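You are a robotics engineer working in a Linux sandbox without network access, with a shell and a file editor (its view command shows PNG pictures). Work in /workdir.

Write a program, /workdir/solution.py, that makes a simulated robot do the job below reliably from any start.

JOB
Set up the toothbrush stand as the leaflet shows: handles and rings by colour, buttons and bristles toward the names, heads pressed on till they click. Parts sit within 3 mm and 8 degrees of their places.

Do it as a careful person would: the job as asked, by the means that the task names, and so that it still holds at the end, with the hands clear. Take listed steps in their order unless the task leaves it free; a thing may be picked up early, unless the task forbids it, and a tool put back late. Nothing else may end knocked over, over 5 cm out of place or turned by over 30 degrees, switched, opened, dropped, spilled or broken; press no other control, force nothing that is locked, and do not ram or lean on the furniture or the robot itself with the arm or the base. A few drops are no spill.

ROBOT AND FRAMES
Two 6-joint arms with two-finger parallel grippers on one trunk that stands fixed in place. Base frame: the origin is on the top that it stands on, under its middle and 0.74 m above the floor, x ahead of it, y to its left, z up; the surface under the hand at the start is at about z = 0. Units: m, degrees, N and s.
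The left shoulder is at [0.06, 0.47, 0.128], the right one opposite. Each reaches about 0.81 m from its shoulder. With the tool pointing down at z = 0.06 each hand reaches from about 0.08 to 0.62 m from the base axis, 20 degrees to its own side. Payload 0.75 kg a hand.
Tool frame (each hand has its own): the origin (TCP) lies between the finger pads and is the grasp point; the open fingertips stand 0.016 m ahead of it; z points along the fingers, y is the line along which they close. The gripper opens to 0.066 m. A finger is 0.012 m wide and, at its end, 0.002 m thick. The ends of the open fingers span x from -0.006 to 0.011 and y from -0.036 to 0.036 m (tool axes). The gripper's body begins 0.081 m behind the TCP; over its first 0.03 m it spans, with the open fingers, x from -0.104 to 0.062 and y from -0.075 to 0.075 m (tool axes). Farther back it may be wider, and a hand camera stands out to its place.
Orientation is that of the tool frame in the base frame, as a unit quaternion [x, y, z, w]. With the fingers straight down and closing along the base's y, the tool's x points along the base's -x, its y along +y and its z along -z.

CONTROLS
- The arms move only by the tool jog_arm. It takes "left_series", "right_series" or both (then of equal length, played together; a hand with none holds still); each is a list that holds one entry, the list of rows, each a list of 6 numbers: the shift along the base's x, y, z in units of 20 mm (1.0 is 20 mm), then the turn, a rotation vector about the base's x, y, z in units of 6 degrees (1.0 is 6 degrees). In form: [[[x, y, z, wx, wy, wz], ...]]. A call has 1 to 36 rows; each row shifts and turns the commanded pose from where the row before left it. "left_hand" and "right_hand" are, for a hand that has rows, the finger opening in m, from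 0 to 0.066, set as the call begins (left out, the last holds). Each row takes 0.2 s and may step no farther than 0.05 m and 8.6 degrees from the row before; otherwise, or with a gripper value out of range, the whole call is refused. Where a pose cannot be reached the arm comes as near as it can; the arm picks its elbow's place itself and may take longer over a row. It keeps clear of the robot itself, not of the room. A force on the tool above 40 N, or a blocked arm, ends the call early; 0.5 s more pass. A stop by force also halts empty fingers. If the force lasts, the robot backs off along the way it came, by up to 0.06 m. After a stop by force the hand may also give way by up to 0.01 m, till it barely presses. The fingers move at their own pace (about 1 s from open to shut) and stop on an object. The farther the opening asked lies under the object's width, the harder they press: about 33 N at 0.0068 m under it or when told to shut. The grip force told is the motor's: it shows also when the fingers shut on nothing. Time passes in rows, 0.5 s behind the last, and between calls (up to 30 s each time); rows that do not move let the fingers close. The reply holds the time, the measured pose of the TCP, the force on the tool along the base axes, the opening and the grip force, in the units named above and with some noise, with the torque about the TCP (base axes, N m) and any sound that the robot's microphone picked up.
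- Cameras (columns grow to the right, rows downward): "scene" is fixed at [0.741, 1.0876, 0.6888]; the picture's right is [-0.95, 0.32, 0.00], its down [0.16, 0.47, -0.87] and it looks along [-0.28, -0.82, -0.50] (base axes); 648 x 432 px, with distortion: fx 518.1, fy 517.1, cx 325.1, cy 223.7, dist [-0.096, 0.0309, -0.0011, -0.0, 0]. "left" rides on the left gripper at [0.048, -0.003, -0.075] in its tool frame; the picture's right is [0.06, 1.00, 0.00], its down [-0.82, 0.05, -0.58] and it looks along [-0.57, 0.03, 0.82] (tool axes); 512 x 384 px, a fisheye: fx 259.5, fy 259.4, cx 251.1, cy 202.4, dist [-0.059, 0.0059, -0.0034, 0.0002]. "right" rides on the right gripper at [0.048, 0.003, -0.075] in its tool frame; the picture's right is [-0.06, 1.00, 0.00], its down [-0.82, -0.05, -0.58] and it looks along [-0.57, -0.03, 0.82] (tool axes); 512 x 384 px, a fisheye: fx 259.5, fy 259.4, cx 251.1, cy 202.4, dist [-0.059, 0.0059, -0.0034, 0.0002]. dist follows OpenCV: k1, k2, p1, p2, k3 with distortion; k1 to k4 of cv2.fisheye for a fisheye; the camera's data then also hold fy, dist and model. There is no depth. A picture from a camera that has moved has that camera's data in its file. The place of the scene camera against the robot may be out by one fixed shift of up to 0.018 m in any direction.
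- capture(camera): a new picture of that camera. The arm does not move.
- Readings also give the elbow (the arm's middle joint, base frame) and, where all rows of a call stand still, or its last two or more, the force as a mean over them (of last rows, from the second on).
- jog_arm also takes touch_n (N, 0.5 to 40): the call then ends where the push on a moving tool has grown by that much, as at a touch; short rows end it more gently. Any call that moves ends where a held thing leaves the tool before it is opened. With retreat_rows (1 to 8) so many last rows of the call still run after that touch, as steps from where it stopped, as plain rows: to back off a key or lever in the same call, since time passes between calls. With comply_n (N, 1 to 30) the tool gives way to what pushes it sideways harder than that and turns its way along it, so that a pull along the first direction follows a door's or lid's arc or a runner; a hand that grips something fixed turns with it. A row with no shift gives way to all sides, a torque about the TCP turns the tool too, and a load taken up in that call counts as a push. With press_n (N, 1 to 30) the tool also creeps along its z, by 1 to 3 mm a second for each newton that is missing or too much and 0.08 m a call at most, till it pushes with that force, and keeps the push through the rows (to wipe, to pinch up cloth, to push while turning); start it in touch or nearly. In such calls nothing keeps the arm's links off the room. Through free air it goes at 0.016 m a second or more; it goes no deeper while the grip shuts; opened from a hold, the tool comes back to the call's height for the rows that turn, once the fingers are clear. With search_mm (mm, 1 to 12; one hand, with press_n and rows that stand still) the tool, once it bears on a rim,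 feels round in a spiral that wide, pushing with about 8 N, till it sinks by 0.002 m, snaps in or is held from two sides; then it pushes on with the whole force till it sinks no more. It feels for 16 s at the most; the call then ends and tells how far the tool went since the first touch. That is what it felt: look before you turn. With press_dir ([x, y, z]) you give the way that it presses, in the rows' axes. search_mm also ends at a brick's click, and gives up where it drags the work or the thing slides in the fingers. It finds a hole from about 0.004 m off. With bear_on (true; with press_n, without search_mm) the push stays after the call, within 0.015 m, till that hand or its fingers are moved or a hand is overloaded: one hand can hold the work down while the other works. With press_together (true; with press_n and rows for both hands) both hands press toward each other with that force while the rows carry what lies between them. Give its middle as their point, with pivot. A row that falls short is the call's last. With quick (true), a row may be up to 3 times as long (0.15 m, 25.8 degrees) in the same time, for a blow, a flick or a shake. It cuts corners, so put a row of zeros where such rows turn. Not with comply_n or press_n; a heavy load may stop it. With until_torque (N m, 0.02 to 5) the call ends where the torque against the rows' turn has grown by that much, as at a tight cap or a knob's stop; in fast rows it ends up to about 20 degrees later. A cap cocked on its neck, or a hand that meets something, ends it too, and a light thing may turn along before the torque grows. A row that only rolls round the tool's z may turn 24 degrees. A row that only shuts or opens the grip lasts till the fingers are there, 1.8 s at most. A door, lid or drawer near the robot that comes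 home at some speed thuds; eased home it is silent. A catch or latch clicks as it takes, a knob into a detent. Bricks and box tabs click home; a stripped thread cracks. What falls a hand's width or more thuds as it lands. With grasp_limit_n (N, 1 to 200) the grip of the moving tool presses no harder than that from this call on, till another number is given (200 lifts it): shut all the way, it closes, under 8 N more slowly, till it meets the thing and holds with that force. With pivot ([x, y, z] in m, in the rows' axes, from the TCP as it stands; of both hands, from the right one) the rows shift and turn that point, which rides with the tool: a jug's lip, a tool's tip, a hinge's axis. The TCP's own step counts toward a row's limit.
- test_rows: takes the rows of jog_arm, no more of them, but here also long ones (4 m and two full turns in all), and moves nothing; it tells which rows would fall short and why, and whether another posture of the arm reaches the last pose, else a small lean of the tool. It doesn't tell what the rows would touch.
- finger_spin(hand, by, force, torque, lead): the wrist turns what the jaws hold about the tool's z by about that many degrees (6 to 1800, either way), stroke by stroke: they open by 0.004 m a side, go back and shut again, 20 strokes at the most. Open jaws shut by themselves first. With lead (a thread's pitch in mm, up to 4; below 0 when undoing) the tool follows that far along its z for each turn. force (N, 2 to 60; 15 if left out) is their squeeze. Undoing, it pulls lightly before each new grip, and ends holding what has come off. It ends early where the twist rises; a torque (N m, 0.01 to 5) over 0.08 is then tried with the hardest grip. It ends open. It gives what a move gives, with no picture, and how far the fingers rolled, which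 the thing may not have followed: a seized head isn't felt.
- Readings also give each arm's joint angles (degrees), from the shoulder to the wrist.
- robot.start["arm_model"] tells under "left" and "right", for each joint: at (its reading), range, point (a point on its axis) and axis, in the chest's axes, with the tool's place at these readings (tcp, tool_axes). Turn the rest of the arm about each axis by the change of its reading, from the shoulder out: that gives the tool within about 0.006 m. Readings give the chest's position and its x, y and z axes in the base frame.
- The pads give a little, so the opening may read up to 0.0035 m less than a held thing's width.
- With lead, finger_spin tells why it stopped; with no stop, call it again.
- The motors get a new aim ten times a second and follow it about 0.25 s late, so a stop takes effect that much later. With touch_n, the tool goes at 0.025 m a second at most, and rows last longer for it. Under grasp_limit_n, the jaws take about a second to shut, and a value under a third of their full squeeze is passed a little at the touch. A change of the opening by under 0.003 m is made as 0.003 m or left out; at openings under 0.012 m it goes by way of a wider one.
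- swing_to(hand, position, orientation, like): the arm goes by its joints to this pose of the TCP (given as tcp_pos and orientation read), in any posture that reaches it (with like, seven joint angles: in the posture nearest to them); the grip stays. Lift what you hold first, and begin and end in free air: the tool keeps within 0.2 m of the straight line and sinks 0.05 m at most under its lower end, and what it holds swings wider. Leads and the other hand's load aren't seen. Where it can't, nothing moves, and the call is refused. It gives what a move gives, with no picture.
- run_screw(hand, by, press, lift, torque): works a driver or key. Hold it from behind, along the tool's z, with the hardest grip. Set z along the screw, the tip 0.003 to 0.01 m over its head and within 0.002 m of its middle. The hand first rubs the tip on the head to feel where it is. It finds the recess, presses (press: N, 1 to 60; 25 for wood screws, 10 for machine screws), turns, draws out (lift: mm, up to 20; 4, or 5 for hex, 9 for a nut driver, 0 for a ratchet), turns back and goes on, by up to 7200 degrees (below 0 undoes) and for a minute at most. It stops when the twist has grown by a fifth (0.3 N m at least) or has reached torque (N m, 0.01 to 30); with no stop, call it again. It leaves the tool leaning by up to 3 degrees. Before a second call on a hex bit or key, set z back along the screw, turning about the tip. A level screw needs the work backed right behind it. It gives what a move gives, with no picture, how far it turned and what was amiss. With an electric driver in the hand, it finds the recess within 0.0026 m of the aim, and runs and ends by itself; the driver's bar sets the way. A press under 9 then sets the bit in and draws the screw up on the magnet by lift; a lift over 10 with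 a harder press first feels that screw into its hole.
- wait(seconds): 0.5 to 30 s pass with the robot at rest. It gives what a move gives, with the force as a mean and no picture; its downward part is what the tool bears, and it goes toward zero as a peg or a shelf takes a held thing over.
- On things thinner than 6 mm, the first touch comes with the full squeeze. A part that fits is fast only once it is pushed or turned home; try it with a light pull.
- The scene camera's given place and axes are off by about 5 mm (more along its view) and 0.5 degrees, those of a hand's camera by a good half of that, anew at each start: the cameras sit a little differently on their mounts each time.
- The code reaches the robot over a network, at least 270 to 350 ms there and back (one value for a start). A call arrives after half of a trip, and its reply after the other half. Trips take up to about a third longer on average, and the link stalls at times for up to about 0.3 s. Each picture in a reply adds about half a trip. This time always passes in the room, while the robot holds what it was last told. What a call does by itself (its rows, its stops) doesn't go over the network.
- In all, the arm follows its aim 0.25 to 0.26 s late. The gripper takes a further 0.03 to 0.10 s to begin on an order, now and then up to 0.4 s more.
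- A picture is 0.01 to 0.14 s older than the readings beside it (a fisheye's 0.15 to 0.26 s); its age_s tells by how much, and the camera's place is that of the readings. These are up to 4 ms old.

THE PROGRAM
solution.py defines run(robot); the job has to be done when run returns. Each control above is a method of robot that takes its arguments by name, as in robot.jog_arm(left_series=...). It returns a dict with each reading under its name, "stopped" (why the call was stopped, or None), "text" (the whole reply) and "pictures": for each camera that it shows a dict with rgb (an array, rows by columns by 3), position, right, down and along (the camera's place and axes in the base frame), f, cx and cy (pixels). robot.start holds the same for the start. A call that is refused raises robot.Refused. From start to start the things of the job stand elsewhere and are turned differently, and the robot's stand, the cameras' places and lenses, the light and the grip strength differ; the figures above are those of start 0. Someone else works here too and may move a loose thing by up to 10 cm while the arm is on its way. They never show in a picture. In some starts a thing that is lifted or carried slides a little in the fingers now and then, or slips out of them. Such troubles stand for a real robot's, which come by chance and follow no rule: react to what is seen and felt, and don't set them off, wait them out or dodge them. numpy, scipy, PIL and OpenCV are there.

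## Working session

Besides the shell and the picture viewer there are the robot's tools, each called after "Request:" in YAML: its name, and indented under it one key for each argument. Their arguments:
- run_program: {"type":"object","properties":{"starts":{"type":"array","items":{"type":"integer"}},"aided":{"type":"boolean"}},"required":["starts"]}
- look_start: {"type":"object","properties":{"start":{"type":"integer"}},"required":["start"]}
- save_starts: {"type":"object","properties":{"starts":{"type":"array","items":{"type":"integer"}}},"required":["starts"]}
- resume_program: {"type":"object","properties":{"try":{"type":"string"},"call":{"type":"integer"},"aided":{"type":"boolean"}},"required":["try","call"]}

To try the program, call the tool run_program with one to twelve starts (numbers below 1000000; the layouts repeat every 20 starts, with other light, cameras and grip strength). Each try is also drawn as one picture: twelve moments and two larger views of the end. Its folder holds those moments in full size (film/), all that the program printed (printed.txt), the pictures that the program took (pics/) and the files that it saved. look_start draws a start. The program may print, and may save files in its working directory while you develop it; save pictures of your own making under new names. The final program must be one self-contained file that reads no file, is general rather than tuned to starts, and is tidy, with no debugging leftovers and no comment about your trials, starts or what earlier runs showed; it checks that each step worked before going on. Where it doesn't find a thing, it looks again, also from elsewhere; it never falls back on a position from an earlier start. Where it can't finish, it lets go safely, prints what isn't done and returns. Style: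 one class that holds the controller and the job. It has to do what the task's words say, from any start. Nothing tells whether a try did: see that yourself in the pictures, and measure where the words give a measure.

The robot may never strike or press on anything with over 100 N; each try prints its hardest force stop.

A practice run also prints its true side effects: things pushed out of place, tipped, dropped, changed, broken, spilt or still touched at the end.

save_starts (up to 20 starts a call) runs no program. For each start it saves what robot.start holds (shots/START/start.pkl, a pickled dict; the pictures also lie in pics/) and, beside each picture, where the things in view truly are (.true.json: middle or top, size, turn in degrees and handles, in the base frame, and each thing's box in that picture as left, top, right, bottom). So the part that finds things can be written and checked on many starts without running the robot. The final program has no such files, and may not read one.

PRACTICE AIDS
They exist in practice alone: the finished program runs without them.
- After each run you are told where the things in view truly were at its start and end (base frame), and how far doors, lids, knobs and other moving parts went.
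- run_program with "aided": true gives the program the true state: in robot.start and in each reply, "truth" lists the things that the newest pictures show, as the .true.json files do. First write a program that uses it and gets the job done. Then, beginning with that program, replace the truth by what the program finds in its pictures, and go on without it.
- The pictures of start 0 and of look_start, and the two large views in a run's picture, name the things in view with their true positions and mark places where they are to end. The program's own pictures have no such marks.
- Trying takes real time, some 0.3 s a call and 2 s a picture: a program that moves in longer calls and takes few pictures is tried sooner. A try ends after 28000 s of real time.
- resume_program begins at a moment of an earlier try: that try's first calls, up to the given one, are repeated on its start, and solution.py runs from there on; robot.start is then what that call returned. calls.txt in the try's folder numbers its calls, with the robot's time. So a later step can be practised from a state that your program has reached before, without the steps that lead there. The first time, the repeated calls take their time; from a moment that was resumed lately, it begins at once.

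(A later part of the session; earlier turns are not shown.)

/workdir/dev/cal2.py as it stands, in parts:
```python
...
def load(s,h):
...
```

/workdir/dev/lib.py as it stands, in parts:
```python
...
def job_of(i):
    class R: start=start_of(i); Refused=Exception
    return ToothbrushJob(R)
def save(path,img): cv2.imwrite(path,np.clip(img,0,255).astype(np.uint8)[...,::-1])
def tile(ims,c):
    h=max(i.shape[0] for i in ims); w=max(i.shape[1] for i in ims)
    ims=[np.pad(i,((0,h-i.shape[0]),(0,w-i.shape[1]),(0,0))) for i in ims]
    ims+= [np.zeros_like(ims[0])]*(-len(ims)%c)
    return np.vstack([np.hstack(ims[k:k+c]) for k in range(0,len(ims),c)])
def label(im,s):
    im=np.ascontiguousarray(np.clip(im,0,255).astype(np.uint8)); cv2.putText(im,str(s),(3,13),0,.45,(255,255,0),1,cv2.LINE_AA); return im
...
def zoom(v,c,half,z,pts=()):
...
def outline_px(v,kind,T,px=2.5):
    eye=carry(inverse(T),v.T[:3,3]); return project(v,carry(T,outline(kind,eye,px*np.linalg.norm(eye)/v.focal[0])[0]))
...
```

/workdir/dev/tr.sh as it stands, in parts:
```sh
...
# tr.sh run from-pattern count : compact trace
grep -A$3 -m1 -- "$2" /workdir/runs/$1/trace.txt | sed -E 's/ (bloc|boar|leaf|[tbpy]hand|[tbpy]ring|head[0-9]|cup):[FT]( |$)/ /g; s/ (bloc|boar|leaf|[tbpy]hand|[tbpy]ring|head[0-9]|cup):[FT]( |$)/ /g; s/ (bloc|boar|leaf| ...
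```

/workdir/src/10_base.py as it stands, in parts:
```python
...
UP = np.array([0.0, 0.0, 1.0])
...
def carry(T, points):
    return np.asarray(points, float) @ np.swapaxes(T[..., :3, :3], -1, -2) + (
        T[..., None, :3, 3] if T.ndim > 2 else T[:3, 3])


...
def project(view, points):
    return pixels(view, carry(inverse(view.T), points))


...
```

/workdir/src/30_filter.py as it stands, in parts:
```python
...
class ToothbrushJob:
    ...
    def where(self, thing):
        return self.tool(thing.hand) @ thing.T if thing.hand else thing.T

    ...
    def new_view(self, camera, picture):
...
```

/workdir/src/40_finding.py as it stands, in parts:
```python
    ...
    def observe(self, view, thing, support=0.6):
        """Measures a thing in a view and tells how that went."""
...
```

```bash
cd /workdir && sed -n 311,372p runs/018_start30/trace.txt | sed -E 's/ (bloc|boar|leaf|[tbpy]hand|[tbpy]ring|head[0-9]|cup):[FT]( |$)/ /g; s/ (bloc|boar|leaf|[tbpy]hand|[tbpy]ring|head[0-9]|cup):[FT]( |$)/ /g; s/ stan:F\([^)]*\)[^ ]*/ S/; s/\[[0-9]+s\] //; s/^ +//; s/  +/ /g' | cut -c1-170; echo ......; sed -n 835,870p runs/018_start30/trace.txt | cut -c1-220; tail -5 runs/018_start30/trace.txt | cut -c1-200
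```

```text
plan head0* left final pitch 58 w None worth 1.00
419 fit_in head0* 
#129 l thand:F(0.36,1.00,1.00,77,2)e[0,0,-1]y-1 head0*:F(0.65,0.71,0.88,107,4)e[-1,1,-1]y1t19/20
#130 l S thand:F(0.30,0.99,0.81,51,9)e[0,0,-1]y-1 head0*:F(0.55,0.99,0.97,118,3)e[-1,0,-1]y-13t80/80
#131 l thand:H(0.00,0.00)e[0,0,-1]y-1 head0*:F(0.68,0.66,0.92,112,5)e[-1,0,-1]y0
427 feel_in head0* 
#132 l thand:H(0.00,0.00)e[0,0,-1]y-1 head0*:F(0.74,0.56,0.92,112,2)e[0,0,-1]y0
432 touch F0 aside [ 0.3 -1. ] above 13.3 lean 0.9 yaw 0.8 miss [ 0.3 -0.9 -1.2] [3.2, -13.5, 3.1] 0.0099
432 push_down head0* 
433 touch F0 aside [ 1.8 -2.1] above 13.0 lean 0.3 yaw 0.8 miss [ 1.4 -1. 6.6] [1.9, -9.4, 5.5] 0.0099
434 touch F0 aside [ 1.4 -3.5] above 30.3 lean 0.7 yaw 1.0 miss [-0.4 -1.4 6.8] [-3.4, 16.0, -5.4] 0.0099
439 touch F0 aside [0.7 0.1] above 13.3 lean 1.1 yaw 1.2 miss [ 0.9 -0.1 -1.2] [4.2, -12.1, 4.1] 0.0099
439 push_down head0* 
440 touch F0 aside [ 3.4 -0.9] above 12.6 lean 0.5 yaw 1.2 miss [ 2.7 -1. 6.3] [3.0, -12.6, 6.7] 0.0099
441 touch F0 aside [ 3.3 -0.1] above 22.7 lean 0.7 yaw 1.1 miss [-0.1 0.9 -0.8] [-1.8, 9.7, -4.8] 0.0099
445 touch F0 aside [-0.2 -0.4] above 13.5 lean 0.3 yaw -0.2 miss [ 0.5 -0.7 -1. ] [2.5, -10.6, 2.1] 0.0099
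445 push_down head0* 
446 touch F0 aside [ 1.6 -2.3] above 12.6 lean 1.2 yaw -0.3 miss [ 1.8 -1.8 6.1] [2.0, -10.6, 4.7] 0.0099
447 touch F0 aside [ 1.3 -2.5] above 25.9 lean 1.3 yaw -0.3 miss [-0.3 -0.3 2.4] [-2.2, 9.5, -5.4] 0.0099
449 touch F0 aside [-1.8 0.5] above 14.2 lean 0.5 yaw 0.0 miss [-0.7 -0.5 -0.3] [3.4, -9.3, 1.6] 0.0099
449 push_down head0* 
450 touch F0 aside [-0.1 -0.4] above 13.0 lean 0.5 yaw -0.3 miss [ 1.7 -0.9 5.8] [2.4, -9.6, 2.8] 0.0099
451 touch F0 aside [-0.7 0.5] above 12.6 lean 0.9 yaw 0.1 miss [1.1 0.1 6.6] [2.9, -10.0, 3.8] 0.0099
452 touch F0 aside [-1.3 0.8] above 25.7 lean 1.0 yaw 0.1 miss [-0.6 0.3 2.2] [-1.3, 5.1, -3.5] 0.0099
#133 l thand:H(0.00,0.00)e[-1,0,-11]y0 head0*:F(0.73,0.60,0.93,113,6)e[0,1,-1]y1
455 touch F0 aside [0.2 1.9] above 13.9 lean 0.2 yaw -0.2 miss [-0.1 -0. -0.6] [3.0, -9.2, 1.5] 0.0099
455 push_down head0* 
456 touch F0 aside [1.5 0.7] above 12.8 lean 0.9 yaw -0.3 miss [ 1.2 -1.2 5.9] [1.9, -10.6, 4.1] 0.0099
457 touch F0 aside [0.3 0.5] above 24.9 lean 0.7 yaw -0.5 miss [-1.1 -0.1 1.4] [-1.7, 8.3, -5.5] 0.0099
462 touch F0 aside [-1.1 -3.3] above 15.7 lean 0.6 yaw -1.6 miss [-1.5 -0.3 1.1] [1.1, -5.7, 0.7] 0.0099
462 push_down head0* 
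463 touch F0 aside [-1. -4.1] above 13.1 lean 0.9 yaw -1.1 miss [ 0.1 -0.8 4.4] [-1.3, 3.9, 1.7] 0.0099
464 touch F0 aside [-0. -5.6] above 13.3 lean 1.3 yaw -1.5 miss [ 1.1 -2.3 7.1] [2.8, -12.8, 4.8] 0.0099
465 touch F0 aside [-0.5 -7.1] above 23.7 lean 1.5 yaw -1.8 miss [-0.4 -1.4 0.2] [-2.8, 6.2, -4.9] 0.0099
468 touch F0 aside [-1.2 1.2] above 18.7 lean 0.1 yaw -0.5 miss [ 0.2 -1.1 4.3] [2.2, -6.7, 1.3] 0.0099
469 touch F0 aside [-2.3 0.2] above 24.2 lean 0.3 yaw -0.7 miss [-1.1 -1. 0.7] [-1.7, 4.0, -3.3] 0.0099
473 touch F0 aside [ 3.4 -3. ] above 16.2 lean 1.3 yaw -0.6 miss [ 0.7 -1.9 1.6] [0.7, -1.4, 2.5] 0.0099
473 push_down head0* 
474 touch F0 aside [ 4.6 -4.9] above 13.8 lean 1.5 yaw -0.7 miss [ 1.1 -1.8 4.6] [-3.5, 12.6, -1.0] 0.0099
475 touch F0 aside [ 6. -4.] above 13.1 lean 2.0 yaw -0.2 miss [ 2.6 -1. 6.3] [1.7, -2.3, 2.9] 0.0099
476 touch F0 aside [ 6.8 -4.2] above 21.8 lean 2.3 yaw -0.4 miss [ 0.8 -0.2 -1.7] [-1.6, 7.7, -4.9] 0.0099
#134 l thand:H(0.00,0.00)e[-2,0,-11]y0 head0*:F(0.68,0.67,0.89,108,5)e[0,0,-1]y1
479 touch F0 aside [3.1 1.4] above 13.5 lean 0.4 yaw 0.9 miss [ 0.4 -0.3 -1. ] [1.3, -4.4, 0.7] 0.0099
479 push_down head0* 
480 touch F0 aside [ 4.2 -0.2] above 13.3 lean 1.2 yaw 0.4 miss [ 1. -1.6 6.8] [2.6, -13.0, 4.0] 0.0099
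481 touch F0 aside [ 3.8 -1.2] above 20.4 lean 1.3 yaw 0.1 miss [-0.3 -1. -3.1] [-2.1, 5.4, -5.2] 0.0099
483 touch F0 aside [-2.1 2.2] above 14.0 lean 1.0 yaw 0.4 miss [ 0.1 0.3 -0.4] [2.1, -7.2, 0.5] 0.0099
483 push_down head0* 
484 touch F0 aside [-0.4 0.6] above 13.1 lean 0.1 yaw 0.4 miss [ 1.6 -1.5 6. ] [2.5, -13.8, 4.8] 0.0099
485 touch F0 aside [-0.6 0.3] above 23.8 lean 0.1 yaw 0.3 miss [-0.2 -0.4 0.3] [-0.7, 6.8, -5.0] 0.0099
488 touch F0 aside [ 1.1 -2.7] above 13.4 lean 0.7 yaw -0.2 miss [ 1.2 1. -1.1] [-0.6, 5.3, -1.8] 0.0099
488 push_down head0* 
489 touch F0 aside [ 2. -4.4] above 13.6 lean 1.2 yaw -0.3 miss [ 0.8 -1.8 7.1] [0.8, -3.5, 3.8] 0.0099
490 touch F0 aside [ 2. -4.1] above 18.0 lean 1.2 yaw -0.2 miss [ 0. 0.4 -5.5] [-0.8, 5.7, -4.7] 0.0099
493 touch F0 aside [1.7 2.3] above 16.0 lean 0.8 yaw 1.1 miss [ 0.3 -0.3 1.5] [2.0, -5.8, 1.4] 0.0099
493 push_down head0* 
494 touch F0 aside [2.2 1.5] above 13.9 lean 1.0 yaw 1.1 miss [ 0.4 -0.7 4.9] [2.8, -5.3, 2.4] 0.0099
495 touch F0 aside [3.2 0.4] above 13.5 lean 1.6 yaw 0.5 miss [ 1.4 -1.8 6.6] [3.2, -9.8, 4.2] 0.0099
496 touch F0 aside [ 2.6 -0.4] above 27.3 lean 1.6 yaw 0.5 miss [-0.6 -0.8 3.8] [-1.9, 7.4, -3.3] 0.0099
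#135 l thand:H(0.00,0.00)e[1,2,-13]y0 head0*:F(0.73,0.59,0.90,112,2)e[0,1,0]y0
501 touch F0 aside [-0.9 -2.9] above 13.6 lean 0.3 yaw -0.7 miss [ 1.3 -0.6 -0.9] [3.9, -14.0, 3.9] 0.0099
501 push_down head0* 
......
   plan cup* left final pitch 17 w None worth 1.00
1045 [2294s] fit_in cup* 
   #206 l stan:F(0.22,0.95,1.00,73,4)e[0,1,1]y-0 boar:F cup*:T(0.87,1.00,0.55,74,-1)e[1,0,0]t10/9 thand:F yhand:F
   #207 l stan:F(0.33,0.99,1.00,101,1)e[0,1,1]y-0 boar:F cup*:F(0.82,1.00,0.67,90,1)e[1,0,0]t1/2 thand:F
1050 [2305s] feel_in cup* 
   #208 l stan:F(0.24,1.00,1.00,74,1)e[0,1,1]y-0 boar:T cup*:F(0.82,1.00,0.70,94,0)e[1,0,0] thand:F
      1054 touch F0 aside [-0.1  0.3] above 17.0 lean 1.0 yaw -0.0 miss [-0.1  0.3  2. ] [-0.4, 0.6, 1.5] 0.0516
1054 [2311s] push_down cup* 
      1055 touch F0 aside [-0.3 -0.5] above 14.7 lean 0.8 yaw 0.0 miss [-0.1 -0.8  4.6] [-2.8, 2.5, 2.4] 0.0516
      1056 touch F0 aside [ 1.9 -2. ] above 13.8 lean 0.5 yaw -0.0 miss [ 2.  -2.3  6.2] [1.4, -1.7, 5.5] 0.0516
      1057 touch F0 aside [-0.1 -1.7] above 24.7 lean 0.9 yaw -0.0 miss [-2.   0.3  0.6] [6.9, -7.3, -0.7] 0.0516
      1059 touch F0 aside [-0.8 -0.2] above 18.4 lean 0.8 yaw -0.0 miss [-0.8  0.3  3.4] [-1.3, 1.7, 2.3] 0.0516
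      1060 touch F0 aside [-1.7 -0.2] above 24.4 lean 1.2 yaw -0.0 miss [-0.9  0.   0.4] [6.5, -6.8, -2.0] 0.0516
      1065 touch F0 aside [ 0.2 -0.7] above 18.8 lean 1.7 yaw 0.0 miss [-0.2 -0.3  3.8] [-0.5, -0.1, 1.0] 0.0516
      1066 touch F0 aside [-1.6  0.3] above 23.4 lean 1.9 yaw 0.0 miss [-1.8  1.  -0.6] [5.0, -4.3, -1.3] 0.0516
      1071 touch F0 aside [ 2.3 -0.7] above 17.7 lean 0.9 yaw -0.0 miss [ 1.6 -1.2  2.7] [0.7, 0.0, 2.7] 0.0516
1071 [2337s] push_down cup* 
      1072 touch F0 aside [ 3.2 -1.8] above 14.7 lean 1.0 yaw -0.0 miss [ 1.  -1.   4.1] [-0.9, -0.8, 1.3] 0.0516
      1073 touch F0 aside [ 3.7 -2.4] above 14.4 lean 1.2 yaw -0.0 miss [ 1.4 -1.6  6.7] [-2.4, 2.8, 4.5] 0.0516
      1074 touch F0 aside [ 4.3 -3.3] above 26.4 lean 2.1 yaw -0.0 miss [ 0.6 -0.9  2.4] [6.0, -5.6, -1.0] 0.0516
   #209 l stan:F(0.24,1.00,0.97,61,0)e[0,1,1]y-0 boar:T cup*:F(0.82,1.00,0.64,87,27)e[1,-2,-1]t1/2 thand:T
      1079 touch F0 aside [1.3 1.3] above 19.3 lean 1.2 yaw -0.0 miss [1.1 0.3 4.3] [2.1, -1.5, 2.2] 0.0516
      1080 touch F0 aside [0.1 1.6] above 24.8 lean 1.0 yaw -0.0 miss [-1.1  0.2  0.8] [3.5, -4.7, -3.0] 0.0516
      1085 touch F0 aside [-0.7  0.7] above 18.5 lean 0.9 yaw 0.0 miss [ 0.8 -0.3  3.5] [-2.5, 1.7, 0.8] 0.0516
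      1086 touch F0 aside [-1.3  0.4] above 24.3 lean 0.7 yaw 0.0 miss [-0.6 -0.3  0.3] [4.2, -3.8, -2.9] 0.0516
      1090 touch F0 aside [-0.5 -2.1] above 18.1 lean 0.5 yaw -0.0 miss [-0.5 -0.4  3.1] [-1.5, 2.1, 1.3] 0.0516
      1091 touch F0 aside [-2.2 -1.1] above 22.6 lean 0.5 yaw -0.0 miss [-1.7  1.  -1.4] [3.2, -1.5, -4.2] 0.0516
      1093 touch F0 aside [-3.5  1. ] above 18.3 lean 0.4 yaw 0.0 miss [-1.1  0.   3.3] [-2.5, 3.1, 3.4] 0.0516
      1094 touch F0 aside [-4.8  1.9] above 23.4 lean 0.4 yaw 0.0 miss [-1.4  0.9 -0.6] [2.4, -1.2, -3.7] 0.0516
   #210 l stan:F(0.25,1.00,1.00,68,0)e[0,1,1]y-0 boar:T cup*:F(0.81,1.00,0.63,85,13)e[1,-1,-1] thand:T
      1101 touch F0 aside [-0.8  1.8] above 19.5 lean 0.6 yaw -0.0 miss [-0.1 -0.4  4.5] [0.3, -1.4, 2.2] 0.0516
      1102 touch F0 aside [-2.8  3.1] above 24.7 lean 0.6 yaw -0.0 miss [-2.   1.4  0.7] [4.0, -3.0, -2.8] 0.0516
      1106 touch F0 aside [ 1.5 -0.4] above 17.5 lean 1.1 yaw -0.0 miss [0.9 0.6 2.5] [-0.1, 0.7, 4.0] 0.0516
1106 [2384s] push_down cup* 
      1107 touch F0 aside [ 3.1 -3. ] above 16.7 lean 1.5 yaw -0.0 miss [ 1.7 -2.6  6.2] [-0.2, 0.4, 6.6] 0.0516
      1108 touch F0 aside [ 2.2 -2.4] above 22.9 lean 1.8 yaw -0.0 miss [-0.9  0.6 -1.1] [4.8, -4.8, -2.3] 0.0516
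  File "solution.py", line 1456, in follow
    raise Setback(f'the {hand} arm did not arrive')
<run_path>.Setback: the left arm did not arrive

END 1231 216 2600s
```

View /workdir/runs/018_start30/film.png

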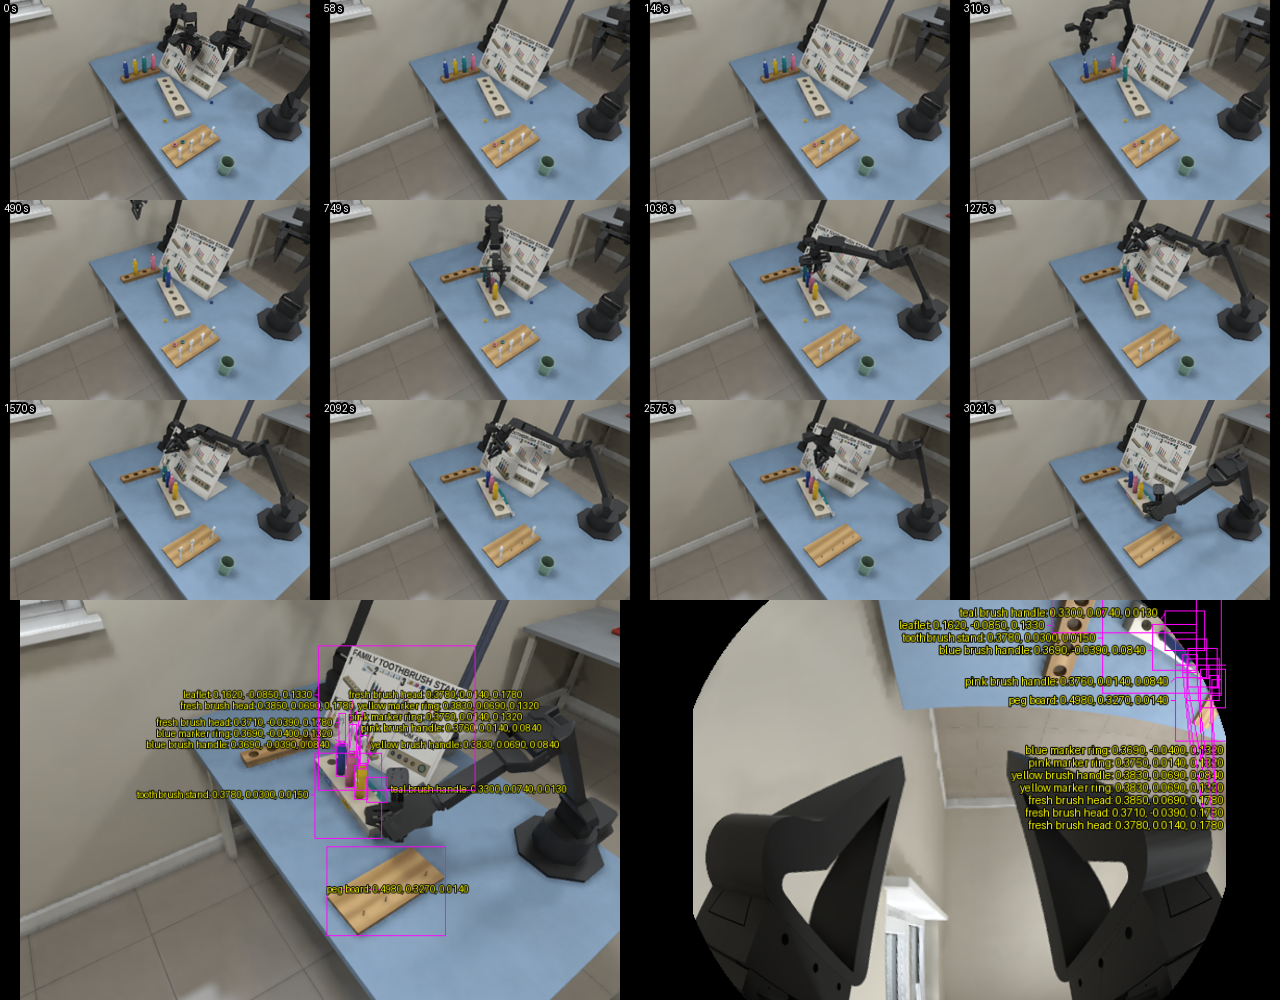

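```bash
cd /workdir && f() { sed -n $1p runs/$2/trace.txt | sed -E 's/ (bloc|boar|leaf|[tbpy]hand|[tbpy]ring|head[0-9]|cup):[FT]( |$)/ /g; s/ (bloc|boar|leaf|[tbpy]hand|[tbpy]ring|head[0-9]|cup):[FT]( |$)/ /g; s/ stan:F\([^)]*\)[^ ]*/ S/; s/\[[0-9]+s\] //; s/^ +//; s/  +/ /g; s/ yaw [-0-9.]+//; s/ 0.0099$//' | grep -v push_down | cut -c1-130; }; f 627,672 018_start30; echo; f 688,707 018_start30; echo; f 722,745 018_start30; echo ...; f 808,824 018_start30
```

```text
#172 l bhand:H(0.00,0.00)e[0,0,0]y3 head1*:F(0.84,0.97,0.80,87,0)e[-1,0,-1]y-0
782 feel_in head1* 
#173 l bhand:H(0.00,0.00)e[0,0,0]y3 head1*:F(0.84,0.98,0.82,92,8)e[-1,-1,-2]y1t0/2
789 touch F0 aside [ 1.6 -1.5] above 13.3 lean 0.4 miss [ 1.6 -1.5 -1.1] [6.5, -15.7, 3.7]
790 touch F0 aside [ 3.7 -2.5] above 11.1 lean 1.0 miss [ 2.1 -1. 4.8] [1.4, -3.6, 4.0]
791 touch F0 aside [ 4.1 -1.8] above 10.4 lean 1.1 miss [ 2.5 -0.2 6.3] [-1.0, 0.5, 2.6]
792 touch F0 aside [ 3.3 -2. ] above 23.0 lean 1.4 miss [-0.9 -0.3 -0.5] [-3.5, 6.1, -4.0]
795 touch F0 aside [-0.8 0.6] above 13.2 lean 0.1 miss [-0.6 0.3 -1.3] [4.0, -7.5, 2.4]
796 touch F0 aside [-0.6 0.6] above 11.4 lean 0.2 miss [ 0.3 -0.1 5.2] [-1.5, 2.2, 0.9]
797 touch F0 aside [ 1.2 -0.8] above 10.5 lean 0.6 miss [ 2. -1.4 6.1] [5.3, -11.0, 8.9]
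798 touch F0 aside [0.1 0. ] above 23.8 lean 0.7 miss [-1.1 0.8 0.3] [-1.9, 5.2, -2.7]
799 touch F0 aside [-0.3 0.4] above 13.1 lean 0.2 miss [-0.3 0.1 -1.4] [-1.8, 3.7, -0.4]
800 touch F0 aside [ 1.4 -0. ] above 10.5 lean 0.5 miss [ 1.7 -0.4 4.4] [5.0, -10.5, 6.6]
801 touch F0 aside [ 2.2 -0.4] above 10.4 lean 0.6 miss [ 2.5 -0.8 6.8] [1.5, -3.5, 4.4]
802 touch F0 aside [ 1.1 -0.2] above 26.3 lean 1.0 miss [-1.1 0.3 2.8] [-4.0, 10.0, -4.9]
805 touch F0 aside [-0. 0.1] above 16.0 lean 0.3 miss [-0.4 -0.5 1.5] [0.5, -2.7, 0.7]
806 touch F0 aside [1. 0.2] above 10.5 lean 0.3 miss [1. 0.2 1.4] [-3.4, 10.7, -1.7]
807 touch F0 aside [ 2.9 -2. ] above 10.6 lean 1.0 miss [ 2.9 -2. 7.1] [4.1, -10.3, 8.2]
808 touch F0 aside [ 2.3 -1.4] above 24.3 lean 1.3 miss [-0.6 0.5 0.8] [-5.0, 11.3, -6.5]
#174 l bhand:H(0.00,0.00)e[0,-2,-13]y4 head1*:F(0.84,0.99,0.88,98,4)e[0,0,-3]y0
811 touch F0 aside [2.1 1.9] above 9.9 lean 0.7 miss [ 1. 0.4 -4.6] [-0.1, 2.0, -1.8]
812 touch F0 aside [ 4. -0.7] above 10.0 lean 1.2 miss [ 1.9 -2.6 7.1] [1.2, -2.5, 6.4]
813 touch F0 aside [ 2.2 -0.4] above 22.0 lean 1.1 miss [-1.8 0.3 -1.5] [-4.6, 9.2, -6.6]
815 touch F0 aside [-1.3 0.3] above 10.3 lean 0.3 miss [ 0.4 0.2 -4.2] [4.5, -11.2, 4.0]
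816 touch F0 aside [2.1 1.6] above 9.7 lean 0.8 miss [3.4 1.3 6.5] [-2.3, 8.0, -0.8]
816 press_on head1* 
817 touch F8 aside [3. 0.5] above 3.2 lean 0.9 miss [ 0.9 -1.1 5.2] [-2.8, 4.9, 7.7]
818 touch F12 aside [2.4 1.4] above 2.9 lean 1.0 miss [ 0.3 -0.2 4.9] [-1.8, 5.5, 7.2]
819 touch F16 aside [2.8 1.3] above 2.7 lean 1.3 miss [ 0.7 -0.3 4.7] [-2.5, 5.5, 9.0]
820 touch F20 aside [2.5 1. ] above 2.5 lean 1.6 miss [ 0.4 -0.6 4.6] [2.7, -7.4, 17.0]
821 touch F24 aside [2.2 1.7] above 1.8 lean 1.9 miss [0.1 0.1 3.8] [3.1, -7.3, 17.3]
TEXT 822 ['heard: snap']
822 touch F28 aside [2.4 2.4] above -3.2 lean 1.6 miss [ 0.2 0.8 -1.1] [1.7, -3.7, 19.0]
822 let_go head1* bhand
823 touch F0 aside [2.3 1.9] above -2.9 lean 1.8 miss [-0.3 -0.5 0.3] [1.7, -4.3, 2.6]
#175 l 
826 study head1
#176 r S phand:F head1:H(0.00,0.00)e[-1,0,-1]y1
#177 r S phand:F head1:F(1.00,0.90,0.89,108,12)e[0,0,-1]y1
in_place head1 True [ 0.1 -1.4 0.3 -1.2] 2 e[0,0,-1]y1

857 feel_in head2* 
#185 l S phand:F(0.34,1.00,0.98,52,4)e[-1,1,0]y1 head2*:F(0.80,0.91,0.88,95,1)e[-1,1,-3]y-1t1/4
863 touch F0 aside [ 0.4 -0.5] above 12.6 lean 1.6 miss [ 0.4 -0.5 -1.9] [4.6, -9.0, 4.8]
864 touch F0 aside [ 2.6 -1.4] above 9.2 lean 1.1 miss [ 2.2 -0.9 3.6] [5.0, -10.0, 7.9]
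865 touch F0 aside [ 1.4 -0.9] above 6.9 lean 1.2 miss [ 1. -0.4 4.7] [4.2, -7.5, 7.5]
866 touch F0 aside [ 1.9 -1.2] above 3.9 lean 1.3 miss [ 1.6 -0.7 4. ] [5.3, -8.9, 7.8]
867 touch F0 aside [ 2.6 -1.2] above 3.9 lean 1.3 miss [ 2.2 -0.7 5.9] [4.3, -9.1, 8.4]
867 press_on head2* 
868 touch F8 aside [ 3.1 -0.2] above 2.3 lean 0.9 miss [0.5 1. 4.3] [-3.5, 5.2, 6.9]
869 touch F12 aside [ 3.7 -0.3] above 1.6 lean 1.3 miss [1.1 0.9 3.6] [1.9, -2.5, 13.2]
870 touch F16 aside [ 2.8 -0.5] above 1.4 lean 1.3 miss [0.3 0.7 3.4] [0.3, -3.4, 15.8]
TEXT 871 ['heard: snap']
871 touch F20 aside [2.2 0. ] above -3.2 lean 1.1 miss [-0.4 1.2 -1.2] [-2.3, 2.9, 12.9]
871 let_go head2* phand
872 touch F0 aside [2.4 0. ] above -3.0 lean 1.1 miss [0.1 0. 0.3] [0.0, 0.0, 1.3]
#186 l S head1:F head2:+2~2.0
875 study head2
#187 l S head1:F head2:F(0.84,0.49)e[-1,0,0]y-0 head2:-0~2.0
in_place head2 True [ 0.1 -0.7 0.6 1. ] 3 e[-1,0,0]y-0

#194 l S yhand:F(0.36,0.92,0.89,55,3)e[1,1,0]y-2 head3*:F(0.78,0.99,0.83,86,4)e[0,0,-1]y1t2/2 head2:+1~2.0
898 feel_in head3* 
#195 l S yhand:F(0.36,0.92,0.89,62,6)e[1,1,0]y-2 head3*:F(0.81,0.99,0.83,85,0)e[0,1,-1]y1
903 touch F0 aside [-0.5 1.1] above 13.4 lean 1.9 miss [-0.5 1.1 -1.2] [-5.6, 6.6, -3.1]
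904 touch F0 aside [-0.5 0.1] above 12.8 lean 1.4 miss [ 0.1 -1. 6.4] [7.2, -9.2, 4.7]
905 touch F0 aside [-1.8 0.8] above 21.5 lean 1.6 miss [-1.3 0.7 -2. ] [-1.6, 3.2, -4.2]
910 touch F0 aside [ 0.1 -0.3] above 16.6 lean 1.3 miss [-0. 0.1 2.1] [-0.9, 1.4, 2.9]
911 touch F0 aside [ 0.1 -0.7] above 12.9 lean 1.3 miss [ 0.1 -0.4 3.3] [-2.7, 1.9, 0.1]
912 touch F0 aside [ 1. -0.5] above 11.8 lean 1.2 miss [ 0.9 -0.2 5.9] [-2.9, 4.9, 1.4]
913 touch F0 aside [ 1.2 -1. ] above 23.6 lean 1.3 miss [ 0.2 -0.5 0.1] [2.5, -3.0, 1.2]
915 touch F0 aside [0.2 1.1] above 12.8 lean 1.6 miss [-0.1 1.8 -1.7] [-3.0, 5.0, -1.9]
916 touch F0 aside [ 1.4 -0.2] above 11.7 lean 1.2 miss [ 1.3 -1.3 5.9] [0.3, -1.4, 3.8]
917 touch F0 aside [ 0.3 -0.1] above 24.5 lean 1.3 miss [-1.1 0.1 1. ] [-5.0, 5.4, -7.0]
922 touch F0 aside [ 1.7 -0.7] above 15.0 lean 1.4 miss [1.5 0.7 0.5] [-3.7, 4.4, -1.9]
923 touch F0 aside [ 3.7 -1.8] above 12.0 lean 1.0 miss [ 2. -1.1 4. ] [6.5, -9.4, 6.6]
924 touch F0 aside [ 5.1 -2.2] above 11.7 lean 1.0 miss [ 3.5 -1.5 6.7] [6.0, -8.4, 7.9]
925 touch F0 aside [ 4.9 -1.5] above 25.5 lean 1.0 miss [-0.2 0.7 2. ] [-0.4, -0.4, -1.4]
#196 l S yhand:F(0.36,0.76,0.68,47,19)e[0,2,-14]y-5 head3*:F(0.79,0.99,0.85,88,3)e[0,1,0]y0 head2:-2~2.0
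932 touch F0 aside [-0.8 -2.4] above 15.4 lean 2.1 miss [ 0.4 -0.6 0.9] [2.8, -3.7, 1.4]
...
1018 touch F0 aside [-0.2 1.2] above 9.5 lean 1.2 miss [ 1.9 -1. 6.6] [5.9, -7.6, 8.1]
1018 press_on head3* 
1019 touch F8 aside [0.7 0.9] above 3.4 lean 1.1 miss [ 0.9 -0.4 5.4] [0.9, -2.2, 9.5]
1020 touch F12 aside [-0.5 2.3] above 1.7 lean 1.0 miss [-0.3 1. 3.7] [-3.9, 5.9, 6.3]
1021 touch F16 aside [-0.1 1.4] above 1.7 lean 0.9 miss [0.1 0.2 3.7] [1.0, -1.9, 12.6]
1022 touch F20 aside [-0.1 2.2] above 0.9 lean 1.0 miss [0.1 0.9 2.9] [-1.6, 0.8, 14.1]
1023 touch F24 aside [-0.2 2.1] above 0.8 lean 1.1 miss [-0. 0.9 2.9] [-1.3, 1.8, 16.4]
1024 touch F28 aside [-1. 2.5] above -0.2 lean 0.7 miss [-0.8 1.2 1.8] [-2.1, 2.6, 15.4]
1025 touch F32 aside [-1.1 3.1] above 0.1 lean 0.9 miss [-0.9 1.8 2.1] [3.8, -5.7, 18.2]
TEXT 1026 ['heard: snap']
1026 touch F36 aside [-0.6 2.5] above -3.9 lean 0.9 miss [-0.3 1.3 -1.9] [3.5, -4.1, 23.9]
1026 let_go head3* yhand
1027 touch F0 aside [-0.3 1.7] above -3.7 lean 1.0 miss [ 0. -0.7 0.3] [4.6, -8.1, 2.9]
#200 l S head2:F head3:+1~2.0 head2:-0~2.0
1030 study head3
#201 l S phand:F head3:F(0.86,0.77)e[0,0,-1]y1 head3:-1~2.0
in_place head3 True [ 0.3 -1.8 1.6 1.7] 3 e[0,0,-1]y1
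```

```bash
cd /workdir && cat dev/lib.py | head -60; python3 - <<'E'
import pickle,numpy as np
for n in range(205,217):
    S=pickle.load(open(f'/workdir/runs/018_start30/states/{n:03d}.pkl','rb'))
    print(n,S['call'],[(t['name'][:10],t['centre'],t['yaw'],t['tilt'],t.get('foot_top_z')) for t in S['truth'] if 'cup' in t['name'] or 'stand' in t['name']])
print([t for t in S['truth'] if 'cup' in t['name']])
E
sed -n 870,960p runs/018_start30/trace.txt | grep -vE "push_down" | cut -c1-120 | grep -nE "SETBACK|TEXT|above ([0-9]|1[0-3])\.|let_go" | head -30
```

```text
import os,sys,pickle,json,glob,time
import numpy as np
_src=''.join(open(f).read() for f in sorted(glob.glob('/workdir/src/*.py')))+open('/workdir/dev/aid.py').read().replace("open('trace.txt', 'w')","sys.stdout")
_f='/tmp/_sol%d.py'%(hash(_src)%1000*0+os.getpid()%4); open(_f,'w').write(_src)
exec(compile(_src,_f,'exec'))
def start_of(i): return pickle.load(open(f'/workdir/shots/{i}/start.pkl','rb'))
def truth_of(i,cams=('scene','left','right')):
    out=[]
    for c in cams:
        for t in json.load(open(f'/workdir/shots/{i}/pics/000_{c}.true.json'))['things']:
            if not any(t['name']==o['name'] and t['centre']==o['centre'] for o in out): out.append(t)
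    return out
def job_of(i):
    class R: start=start_of(i); Refused=Exception
    return ToothbrushJob(R)
def save(path,img): cv2.imwrite(path,np.clip(img,0,255).astype(np.uint8)[...,::-1])
def tile(ims,c):
    h=max(i.shape[0] for i in ims); w=max(i.shape[1] for i in ims)
    ims=[np.pad(i,((0,h-i.shape[0]),(0,w-i.shape[1]),(0,0))) for i in ims]
    ims+= [np.zeros_like(ims[0])]*(-len(ims)%c)
    return np.vstack([np.hstack(ims[k:k+c]) for k in range(0,len(ims),c)])
def label(im,s):
    im=np.ascontiguousarray(np.clip(im,0,255).astype(np.uint8)); cv2.putText(im,str(s),(3,13),0,.45,(255,255,0),1,cv2.LINE_AA); return im
def shot_view(s):
    v=Record(name=s['cam'],image=s['image'].astype(np.float32),T=s['T'],focal=s['focal'],centre=s['centre'],dist=s['dist'],fisheye=s['fisheye'])
    v.blocked=np.zeros(v.image.shape[:2],np.uint8); return v
def zoom(v,c,half,z,pts=()):
    x0,y0=int(c[0]-half[0]),int(c[1]-half[1])
    M=np.array([[z,0,-x0*z+(z-1)/2],[0,z,-y0*z+(z-1)/2]],float)
    im=cv2.warpAffine(np.clip(v.image,0,255).astype(np.uint8),M,(int(2*half[0]*z),int(2*half[1]*z)),flags=cv2.INTER_CUBIC)
    for uv,col in pts:
        for p in np.reshape(uv,(-1,2)):
            q=M@np.r_[p,1]
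            if np.abs(q).max()<5000: cv2.circle(im,(int(q[0]*8),int(q[1]*8)),8,col,-1,cv2.LINE_AA,3)
    return im
def outline_px(v,kind,T,px=2.5):
    eye=carry(inverse(T),v.T[:3,3]); return project(v,carry(T,outline(kind,eye,px*np.linalg.norm(eye)/v.focal[0])[0]))
def rect(v,T,half,z0,z1,res,grid=.005,facing=None):
    eye=carry(inverse(T),v.T[:3,3]); b=np.arctan2(eye[1],eye[0]) if facing is None else facing; side=np.array([-np.sin(b),np.cos(b),0])
    u=np.arange(-half,half,res); z=np.arange(z1,z0,-res)
    im=sample(v.image,project(v,carry(T,u[None,:,None]*side+z[:,None,None]*UP))); im=np.ascontiguousarray(np.clip(im*255/np.percentile(im,99.5),0,255).astype(np.uint8))
    for k in np.arange(np.ceil(z0/grid),z1/grid):
        r=int(round((z1-k*grid)/res)); im[min(r,len(im)-1),::4]=(255,0,0)
        if k%2==0: cv2.putText(im,'%d'%round(k*grid*1e3),(0,r),0,.4,(255,255,0))
    for k in np.arange(-2,3): 
        c=int(round((half+k*grid)/res))
        if 0<=c<im.shape[1]: im[::4,c]=(255,0,0)
    return im
def shots(run): return pickle.load(open(f'/workdir/runs/{run}/log.pkl','rb'))['shots']
def fake_job(s):
    """a job whose arm stands as in this shot, with exact camera"""
    job=job_of(8); h=s['cam']; a=job.arms[h]; a.q=backward(h,s['tool']); a.opening=s['opening']; a.mount=inverse(s['tool'])@s['T']
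    job.arms[HANDS[h=='left']].q=PARKED; job.covariance*=1e-3; T=s['T']
    v=job.new_view(h,dict(rgb=s['image'],position=T[:3,3],right=T[:3,0],down=T[:3,1],along=T[:3,2],f=s['focal'][0],fy=s['focal'][1],cx=s['centre'][0],cy=s['centre'][1],dist=s['dist'],model='fisheye'))
    return job,v
def kind_name(n): return n.split()[-1]
RECS=sorted(glob.glob('/workdir/runs/01[46]_start*/rec.pkl'))
def merged(lists):
    out=[]
    for L in lists:
205 1045 [('toothbrush', [0.399, 0.021, 0.015], 75.0, 0, [0.0, 0.03]), ('green rins', [0.477, 0.496, 0.079], 27.0, 1, [0.041, 0.117])]
206 1047 [('toothbrush', [0.399, 0.021, 0.015], 75.0, 0, [0.0, 0.03]), ('green rins', [0.457, 0.204, 0.076], 129.0, 9, [0.033, 0.118])]
207 1049 [('toothbrush', [0.399, 0.021, 0.015], 75.0, 0, [0.0, 0.03]), ('green rins', [0.427, 0.128, 0.105], 113.0, 2, [0.066, 0.144])]
208 1052 [('toothbrush', [0.399, 0.021, 0.015], 75.0, 0, [0.0, 0.03]), ('green rins', [0.428, 0.129, 0.073], 114.0, 0, [0.036, 0.111])]
209 1076 [('toothbrush', [0.399, 0.021, 0.015], 75.0, 0, [0.0, 0.03]), ('green rins', [0.427, 0.132, 0.073], 113.0, 2, [0.034, 0.111])]
210 1096 [('toothbrush', [0.399, 0.021, 0.015], 75.0, 0, [0.0, 0.03]), ('green rins', [0.425, 0.132, 0.073], 113.0, 1, [0.035, 0.111])]
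211 1122 [('toothbrush', [0.399, 0.021, 0.015], 75.0, 0, [0.0, 0.03]), ('green rins', [0.421, 0.136, 0.07], 113.0, 7, [0.029, 0.111])]
212 1146 [('toothbrush', [0.399, 0.021, 0.015], 75.0, 0, [0.0, 0.03]), ('green rins', [0.423, 0.137, 0.076], 111.0, 18, [0.03, 0.122])]
213 1174 [('toothbrush', [0.399, 0.021, 0.015], 75.0, 0, [0.0, 0.03]), ('green rins', [0.417, 0.14, 0.078], 108.0, 26, [0.029, 0.126])]
214 1206 [('toothbrush', [0.399, 0.021, 0.015], 75.0, 0, [0.0, 0.03]), ('green rins', [0.453, 0.199, 0.116], -19.0, 39, [0.063, 0.169])]
215 1208 [('toothbrush', [0.399, 0.021, 0.015], 75.0, 0, [0.0, 0.03]), ('green rins', [0.443, 0.133, 0.105], -13.0, 33, [0.054, 0.155])]
216 1211 [('toothbrush', [0.399, 0.021, 0.015], 75.0, 0, [0.0, 0.03]), ('green rins', [0.445, 0.131, 0.079], -14.0, 33, [0.028, 0.13])]
[{'name': 'green rinse cup', 'centre': [0.445, 0.131, 0.079], 'size': [0.054, 0.053, 0.075], 'yaw': -14.0, 'tilt': 33, 'foot_top_z': [0.028, 0.13]}]
23:      1149 touch F0 aside [ 5.4 -5.8] above 13.3 lean 1.3 yaw -0.0 miss [ 1.9 -4.8  6.1] [-4.6, 2.9, 4.3] 0.0513
37:      1181 touch F0 aside [ 1.8 -1.7] above 13.7 lean 0.8 yaw 0.0 miss [ 3.9 -3.3  6.3] [-4.1, 3.6, 4.1] 0.051
41:      1189 touch F0 aside [ 2.3 -0.4] above 13.6 lean 0.8 yaw -0.0 miss [ 2.1 -4.   6.3] [-3.2, 1.3, 4.7] 0.051
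44:      1195 touch F0 aside [ 2.1 -3.7] above 13.4 lean 0.4 yaw 0.0 miss [ 0.8 -1.5  3.2] [-3.0, 2.9, 2.6] 0.051
45:      1196 touch F0 aside [ 4.  -3.7] above 12.2 lean 0.4 yaw -0.0 miss [ 2.7 -1.5  5.8] [-1.7, 2.8, 4.3] 0.051
46:      1197 touch F0 aside [ 3.9 -3.9] above 12.2 lean 0.4 yaw -0.0 miss [ 2.6 -1.7  7. ] [0.0, -0.3, 5.5] 0.051
50:SETBACK 1202 cup: the cup does not go in
58:   TEXT 1215 ['left hand out of reach, approached as far as the arm can: row 13 (row 13: joint 5 at its end (1 is at the
59:SETBACK 1215 cup: the left arm did not arrive
61:   TEXT 1216 ['left hand out of reach, approached as far as the arm can: row 1 (row 1: joint 5 at its end (1 is at the s
62:SETBACK 1216 cup: the left arm did not arrive
64:   TEXT 1217 ['left hand out of reach, approached as far as the arm can: row 1 (row 1: joint 5 at its end (1 is at the s
65:SETBACK 1217 cup: the left arm did not arrive
67:   TEXT 1218 ['left hand out of reach, approached as far as the arm can: row 1 (row 1: joint 5 at its end (1 is at the s
68:SETBACK 1218 cup: the left arm did not arrive
70:   TEXT 1219 ['left hand out of reach, approached as far as the arm can: row 1 (row 1: joint 5 at its end (1 is at the s
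71:SETBACK 1219 cup: the left arm did not arrive
73:   TEXT 1220 ['left hand out of reach, approached as far as the arm can: row 1 (row 1: joint 5 at its end (1 is at the s
74:SETBACK 1220 cup: the left arm did not arrive
76:   TEXT 1221 ['left hand out of reach, approached as far as the arm can: row 1 (row 1: joint 5 at its end (1 is at the s
77:SETBACK 1221 cup: the left arm did not arrive
79:   TEXT 1222 ['left hand out of reach, approached as far as the arm can: row 1 (row 1: joint 5 at its end (1 is at the s
80:SETBACK 1222 cup: the left arm did not arrive
```

```bash
cd /workdir && sed -n 60,91p dev/lib.py; cat > /tmp/a.py <<'E'
exec(open('/workdir/dev/lib.py').read())
ims=[]
for n in (203,207,208,209,211,212):
    S=pickle.load(open(f'/workdir/runs/018_start30/states/{n:03d}.pkl','rb'))
    ims.append(label(cv2.imdecode(S['picture']['rgb'],1),n))
save('/tmp/a.png',tile(ims,3))
E
python3 /tmp/a.py
```

```text
    for L in lists:
        for t in L:
            if kind_of(t) and not any(t['name']==o['name'] and np.linalg.norm(np.subtract(t['centre'],o['centre']))<.01 for o in out): out.append(t)
    return out
def layout_truth(i):
    L=[truth_of(k) for k in (i%20,i%20+40)]
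    for f in RECS:
        if int(f.split('start')[1].split('/')[0])%20==i%20: d=pickle.load(open(f,'rb')); L+=[x['truth'] for x in d['rec']]
    return merged(L)
def rec_job(f):
    d=pickle.load(open(f,'rb'))
    class R: start=d['start']; Refused=Exception
    return ToothbrushJob(R),d['rec']
def replay(job,x):
    for h,(q,o) in x['stances'].items(): job.arms[h].q,job.arms[h].opening=q,o
    return job.new_view(x['cam'],x['picture'])
LT=pickle.load(open('/workdir/dev/layouts.pkl','rb'))
def true_things(i):
    j=job_of(8); j.things=[]; from_truth(j,LT[i%20]); return j.things
def err(t,T,i):
    c=carry(T,[0,0,LENGTH.get(t.kind,0)/2]); L=[o for o in true_things(i) if o.name==t.name]
    if not L: return 'tilt %.0f at %s (no truth)'%(tilt_of(T)/DEG,c.round(3))
    o=min(L,key=lambda o:np.linalg.norm((o.T[:3,3]-c)[:2])); y=wrap(yaw_of(T)-yaw_of(o.T))
    if t.kind in('block','board'): y=wrap(2*y)/2
    return '%.0fmm'%(np.linalg.norm((o.T[:3,3]-c)[:2])*1e3)+(' y%.0f'%(y/DEG) if t.kind not in PROFILES else ' t%.0f'%(tilt_of(T)/DEG)*int(tilt_of(T)>0))
def draw_things(job,v,z=1):
    pts=[]
    for t in job.things:
        if t.lost: continue
        if t.kind=='leaflet': pts.append((project(v,carry(t.T,np.vstack([stroke(a,b,.01)[0] for a,b in zip(LEAFLET,np.roll(LEAFLET,1,0))]))),(255,0,0)))
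        else: pts.append((outline_px(v,t.kind,job.where(t),4),(255,0,0) if t.kind in SLABS else (0,255,0)))
    h,w=v.image.shape[:2]; return zoom(v,(w/2,h/2),(w/2,h/2),z,pts)
```

View /tmp/a.png

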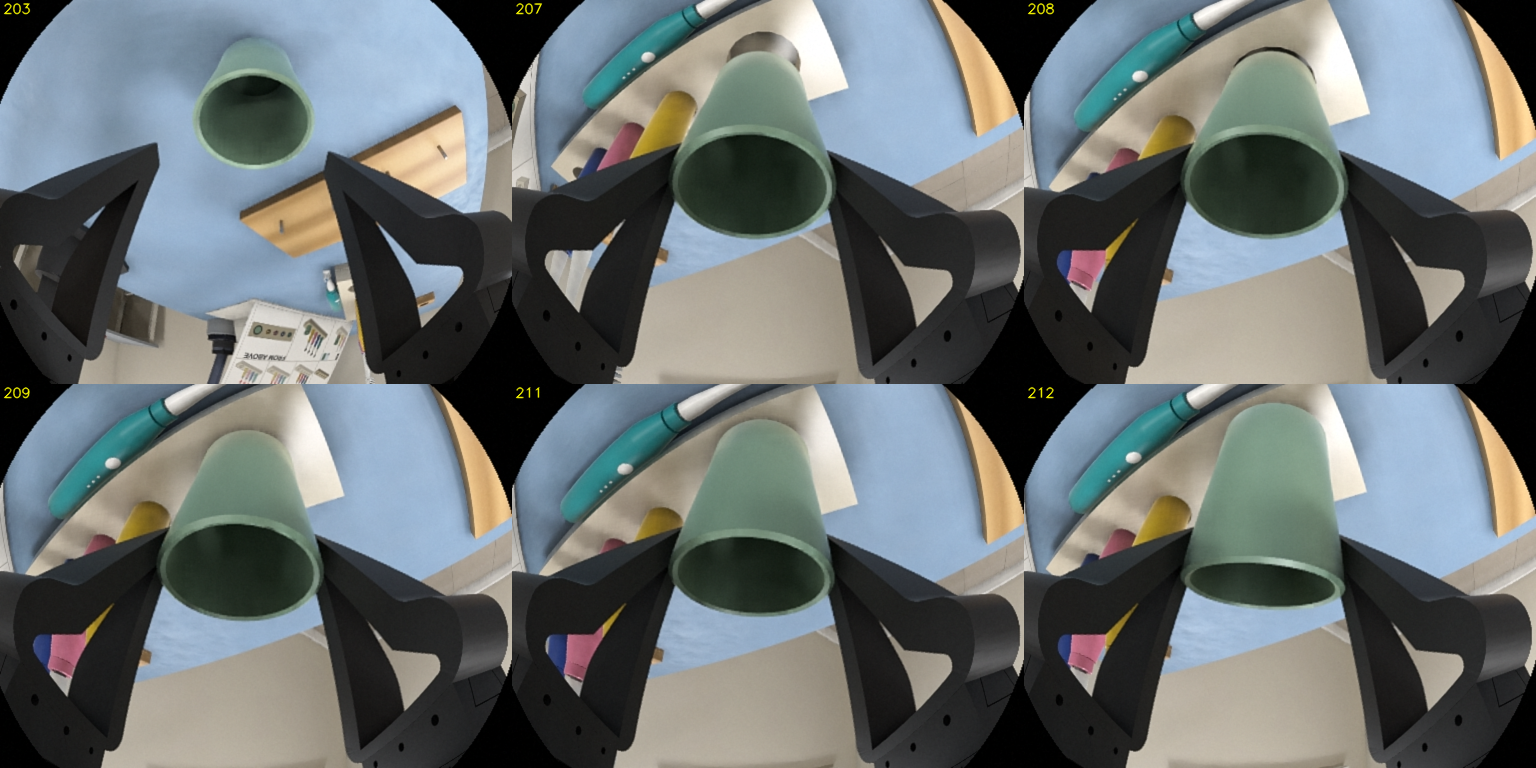

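```bash
cd /workdir && cat >> dev/lib.py <<'E'
def restore(run,n):
    """job and view at picture n of a run (state as it was just after the capture)"""
    S=pickle.load(open(f'/workdir/runs/{run}/states/{n:03d}.pkl','rb'))
    job=job_of(8); job.__dict__.update(S['state']); job.views=[]
    for a in job.arms.values(): a.view=None
    pic=dict(S['picture']); pic['rgb']=cv2.imdecode(pic['rgb'],1)
    v=job.new_view(S['cam'],pic); job.truth=S['truth']; return job,v
E
cat > /tmp/a.py <<'E'
exec(open('/workdir/dev/lib.py').read())
ims=[]
for n in (202,203,204,207,208):
    job,v=restore('018_start30',n); cup=job.cup
    print(n,job.observe(v,cup,0.3),cup.report)
    T=job.where(cup)
    ims.append(label(zoom(v,project(v,carry(T,.04*UP)),(90,110),2.8,[(outline_px(v,'cup',T,6),(255,0,0))]+[(outline_px(v,'stand',job.stand.T,4),(255,255,0))]),n))
save('/tmp/a.png',tile(ims,3))
E
python3 /tmp/a.py
```

```text
202 fitted (np.float32(1.0), np.float32(0.91866696), np.float64(0.6524390243902439), np.int64(107), np.float64(9.61113891858928))
203 fitted (np.float32(1.0), np.float32(0.95605767), np.float64(0.5738636363636364), np.int64(101), np.float64(10.808604952245735))
204 fitted (np.float32(0.9125), np.float32(0.9687631), np.float64(0.5965909090909091), np.int64(105), np.float64(26.5729704138368))
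207 fitted (np.float32(0.8222656), np.float32(0.9964324), np.float64(0.6666666666666666), np.int64(90), np.float64(2.112184170328452))
208 fitted (np.float32(0.8159424), np.float32(0.9974513), np.float64(0.7037037037037037), np.int64(95), np.float64(0.7825622215274592))
```

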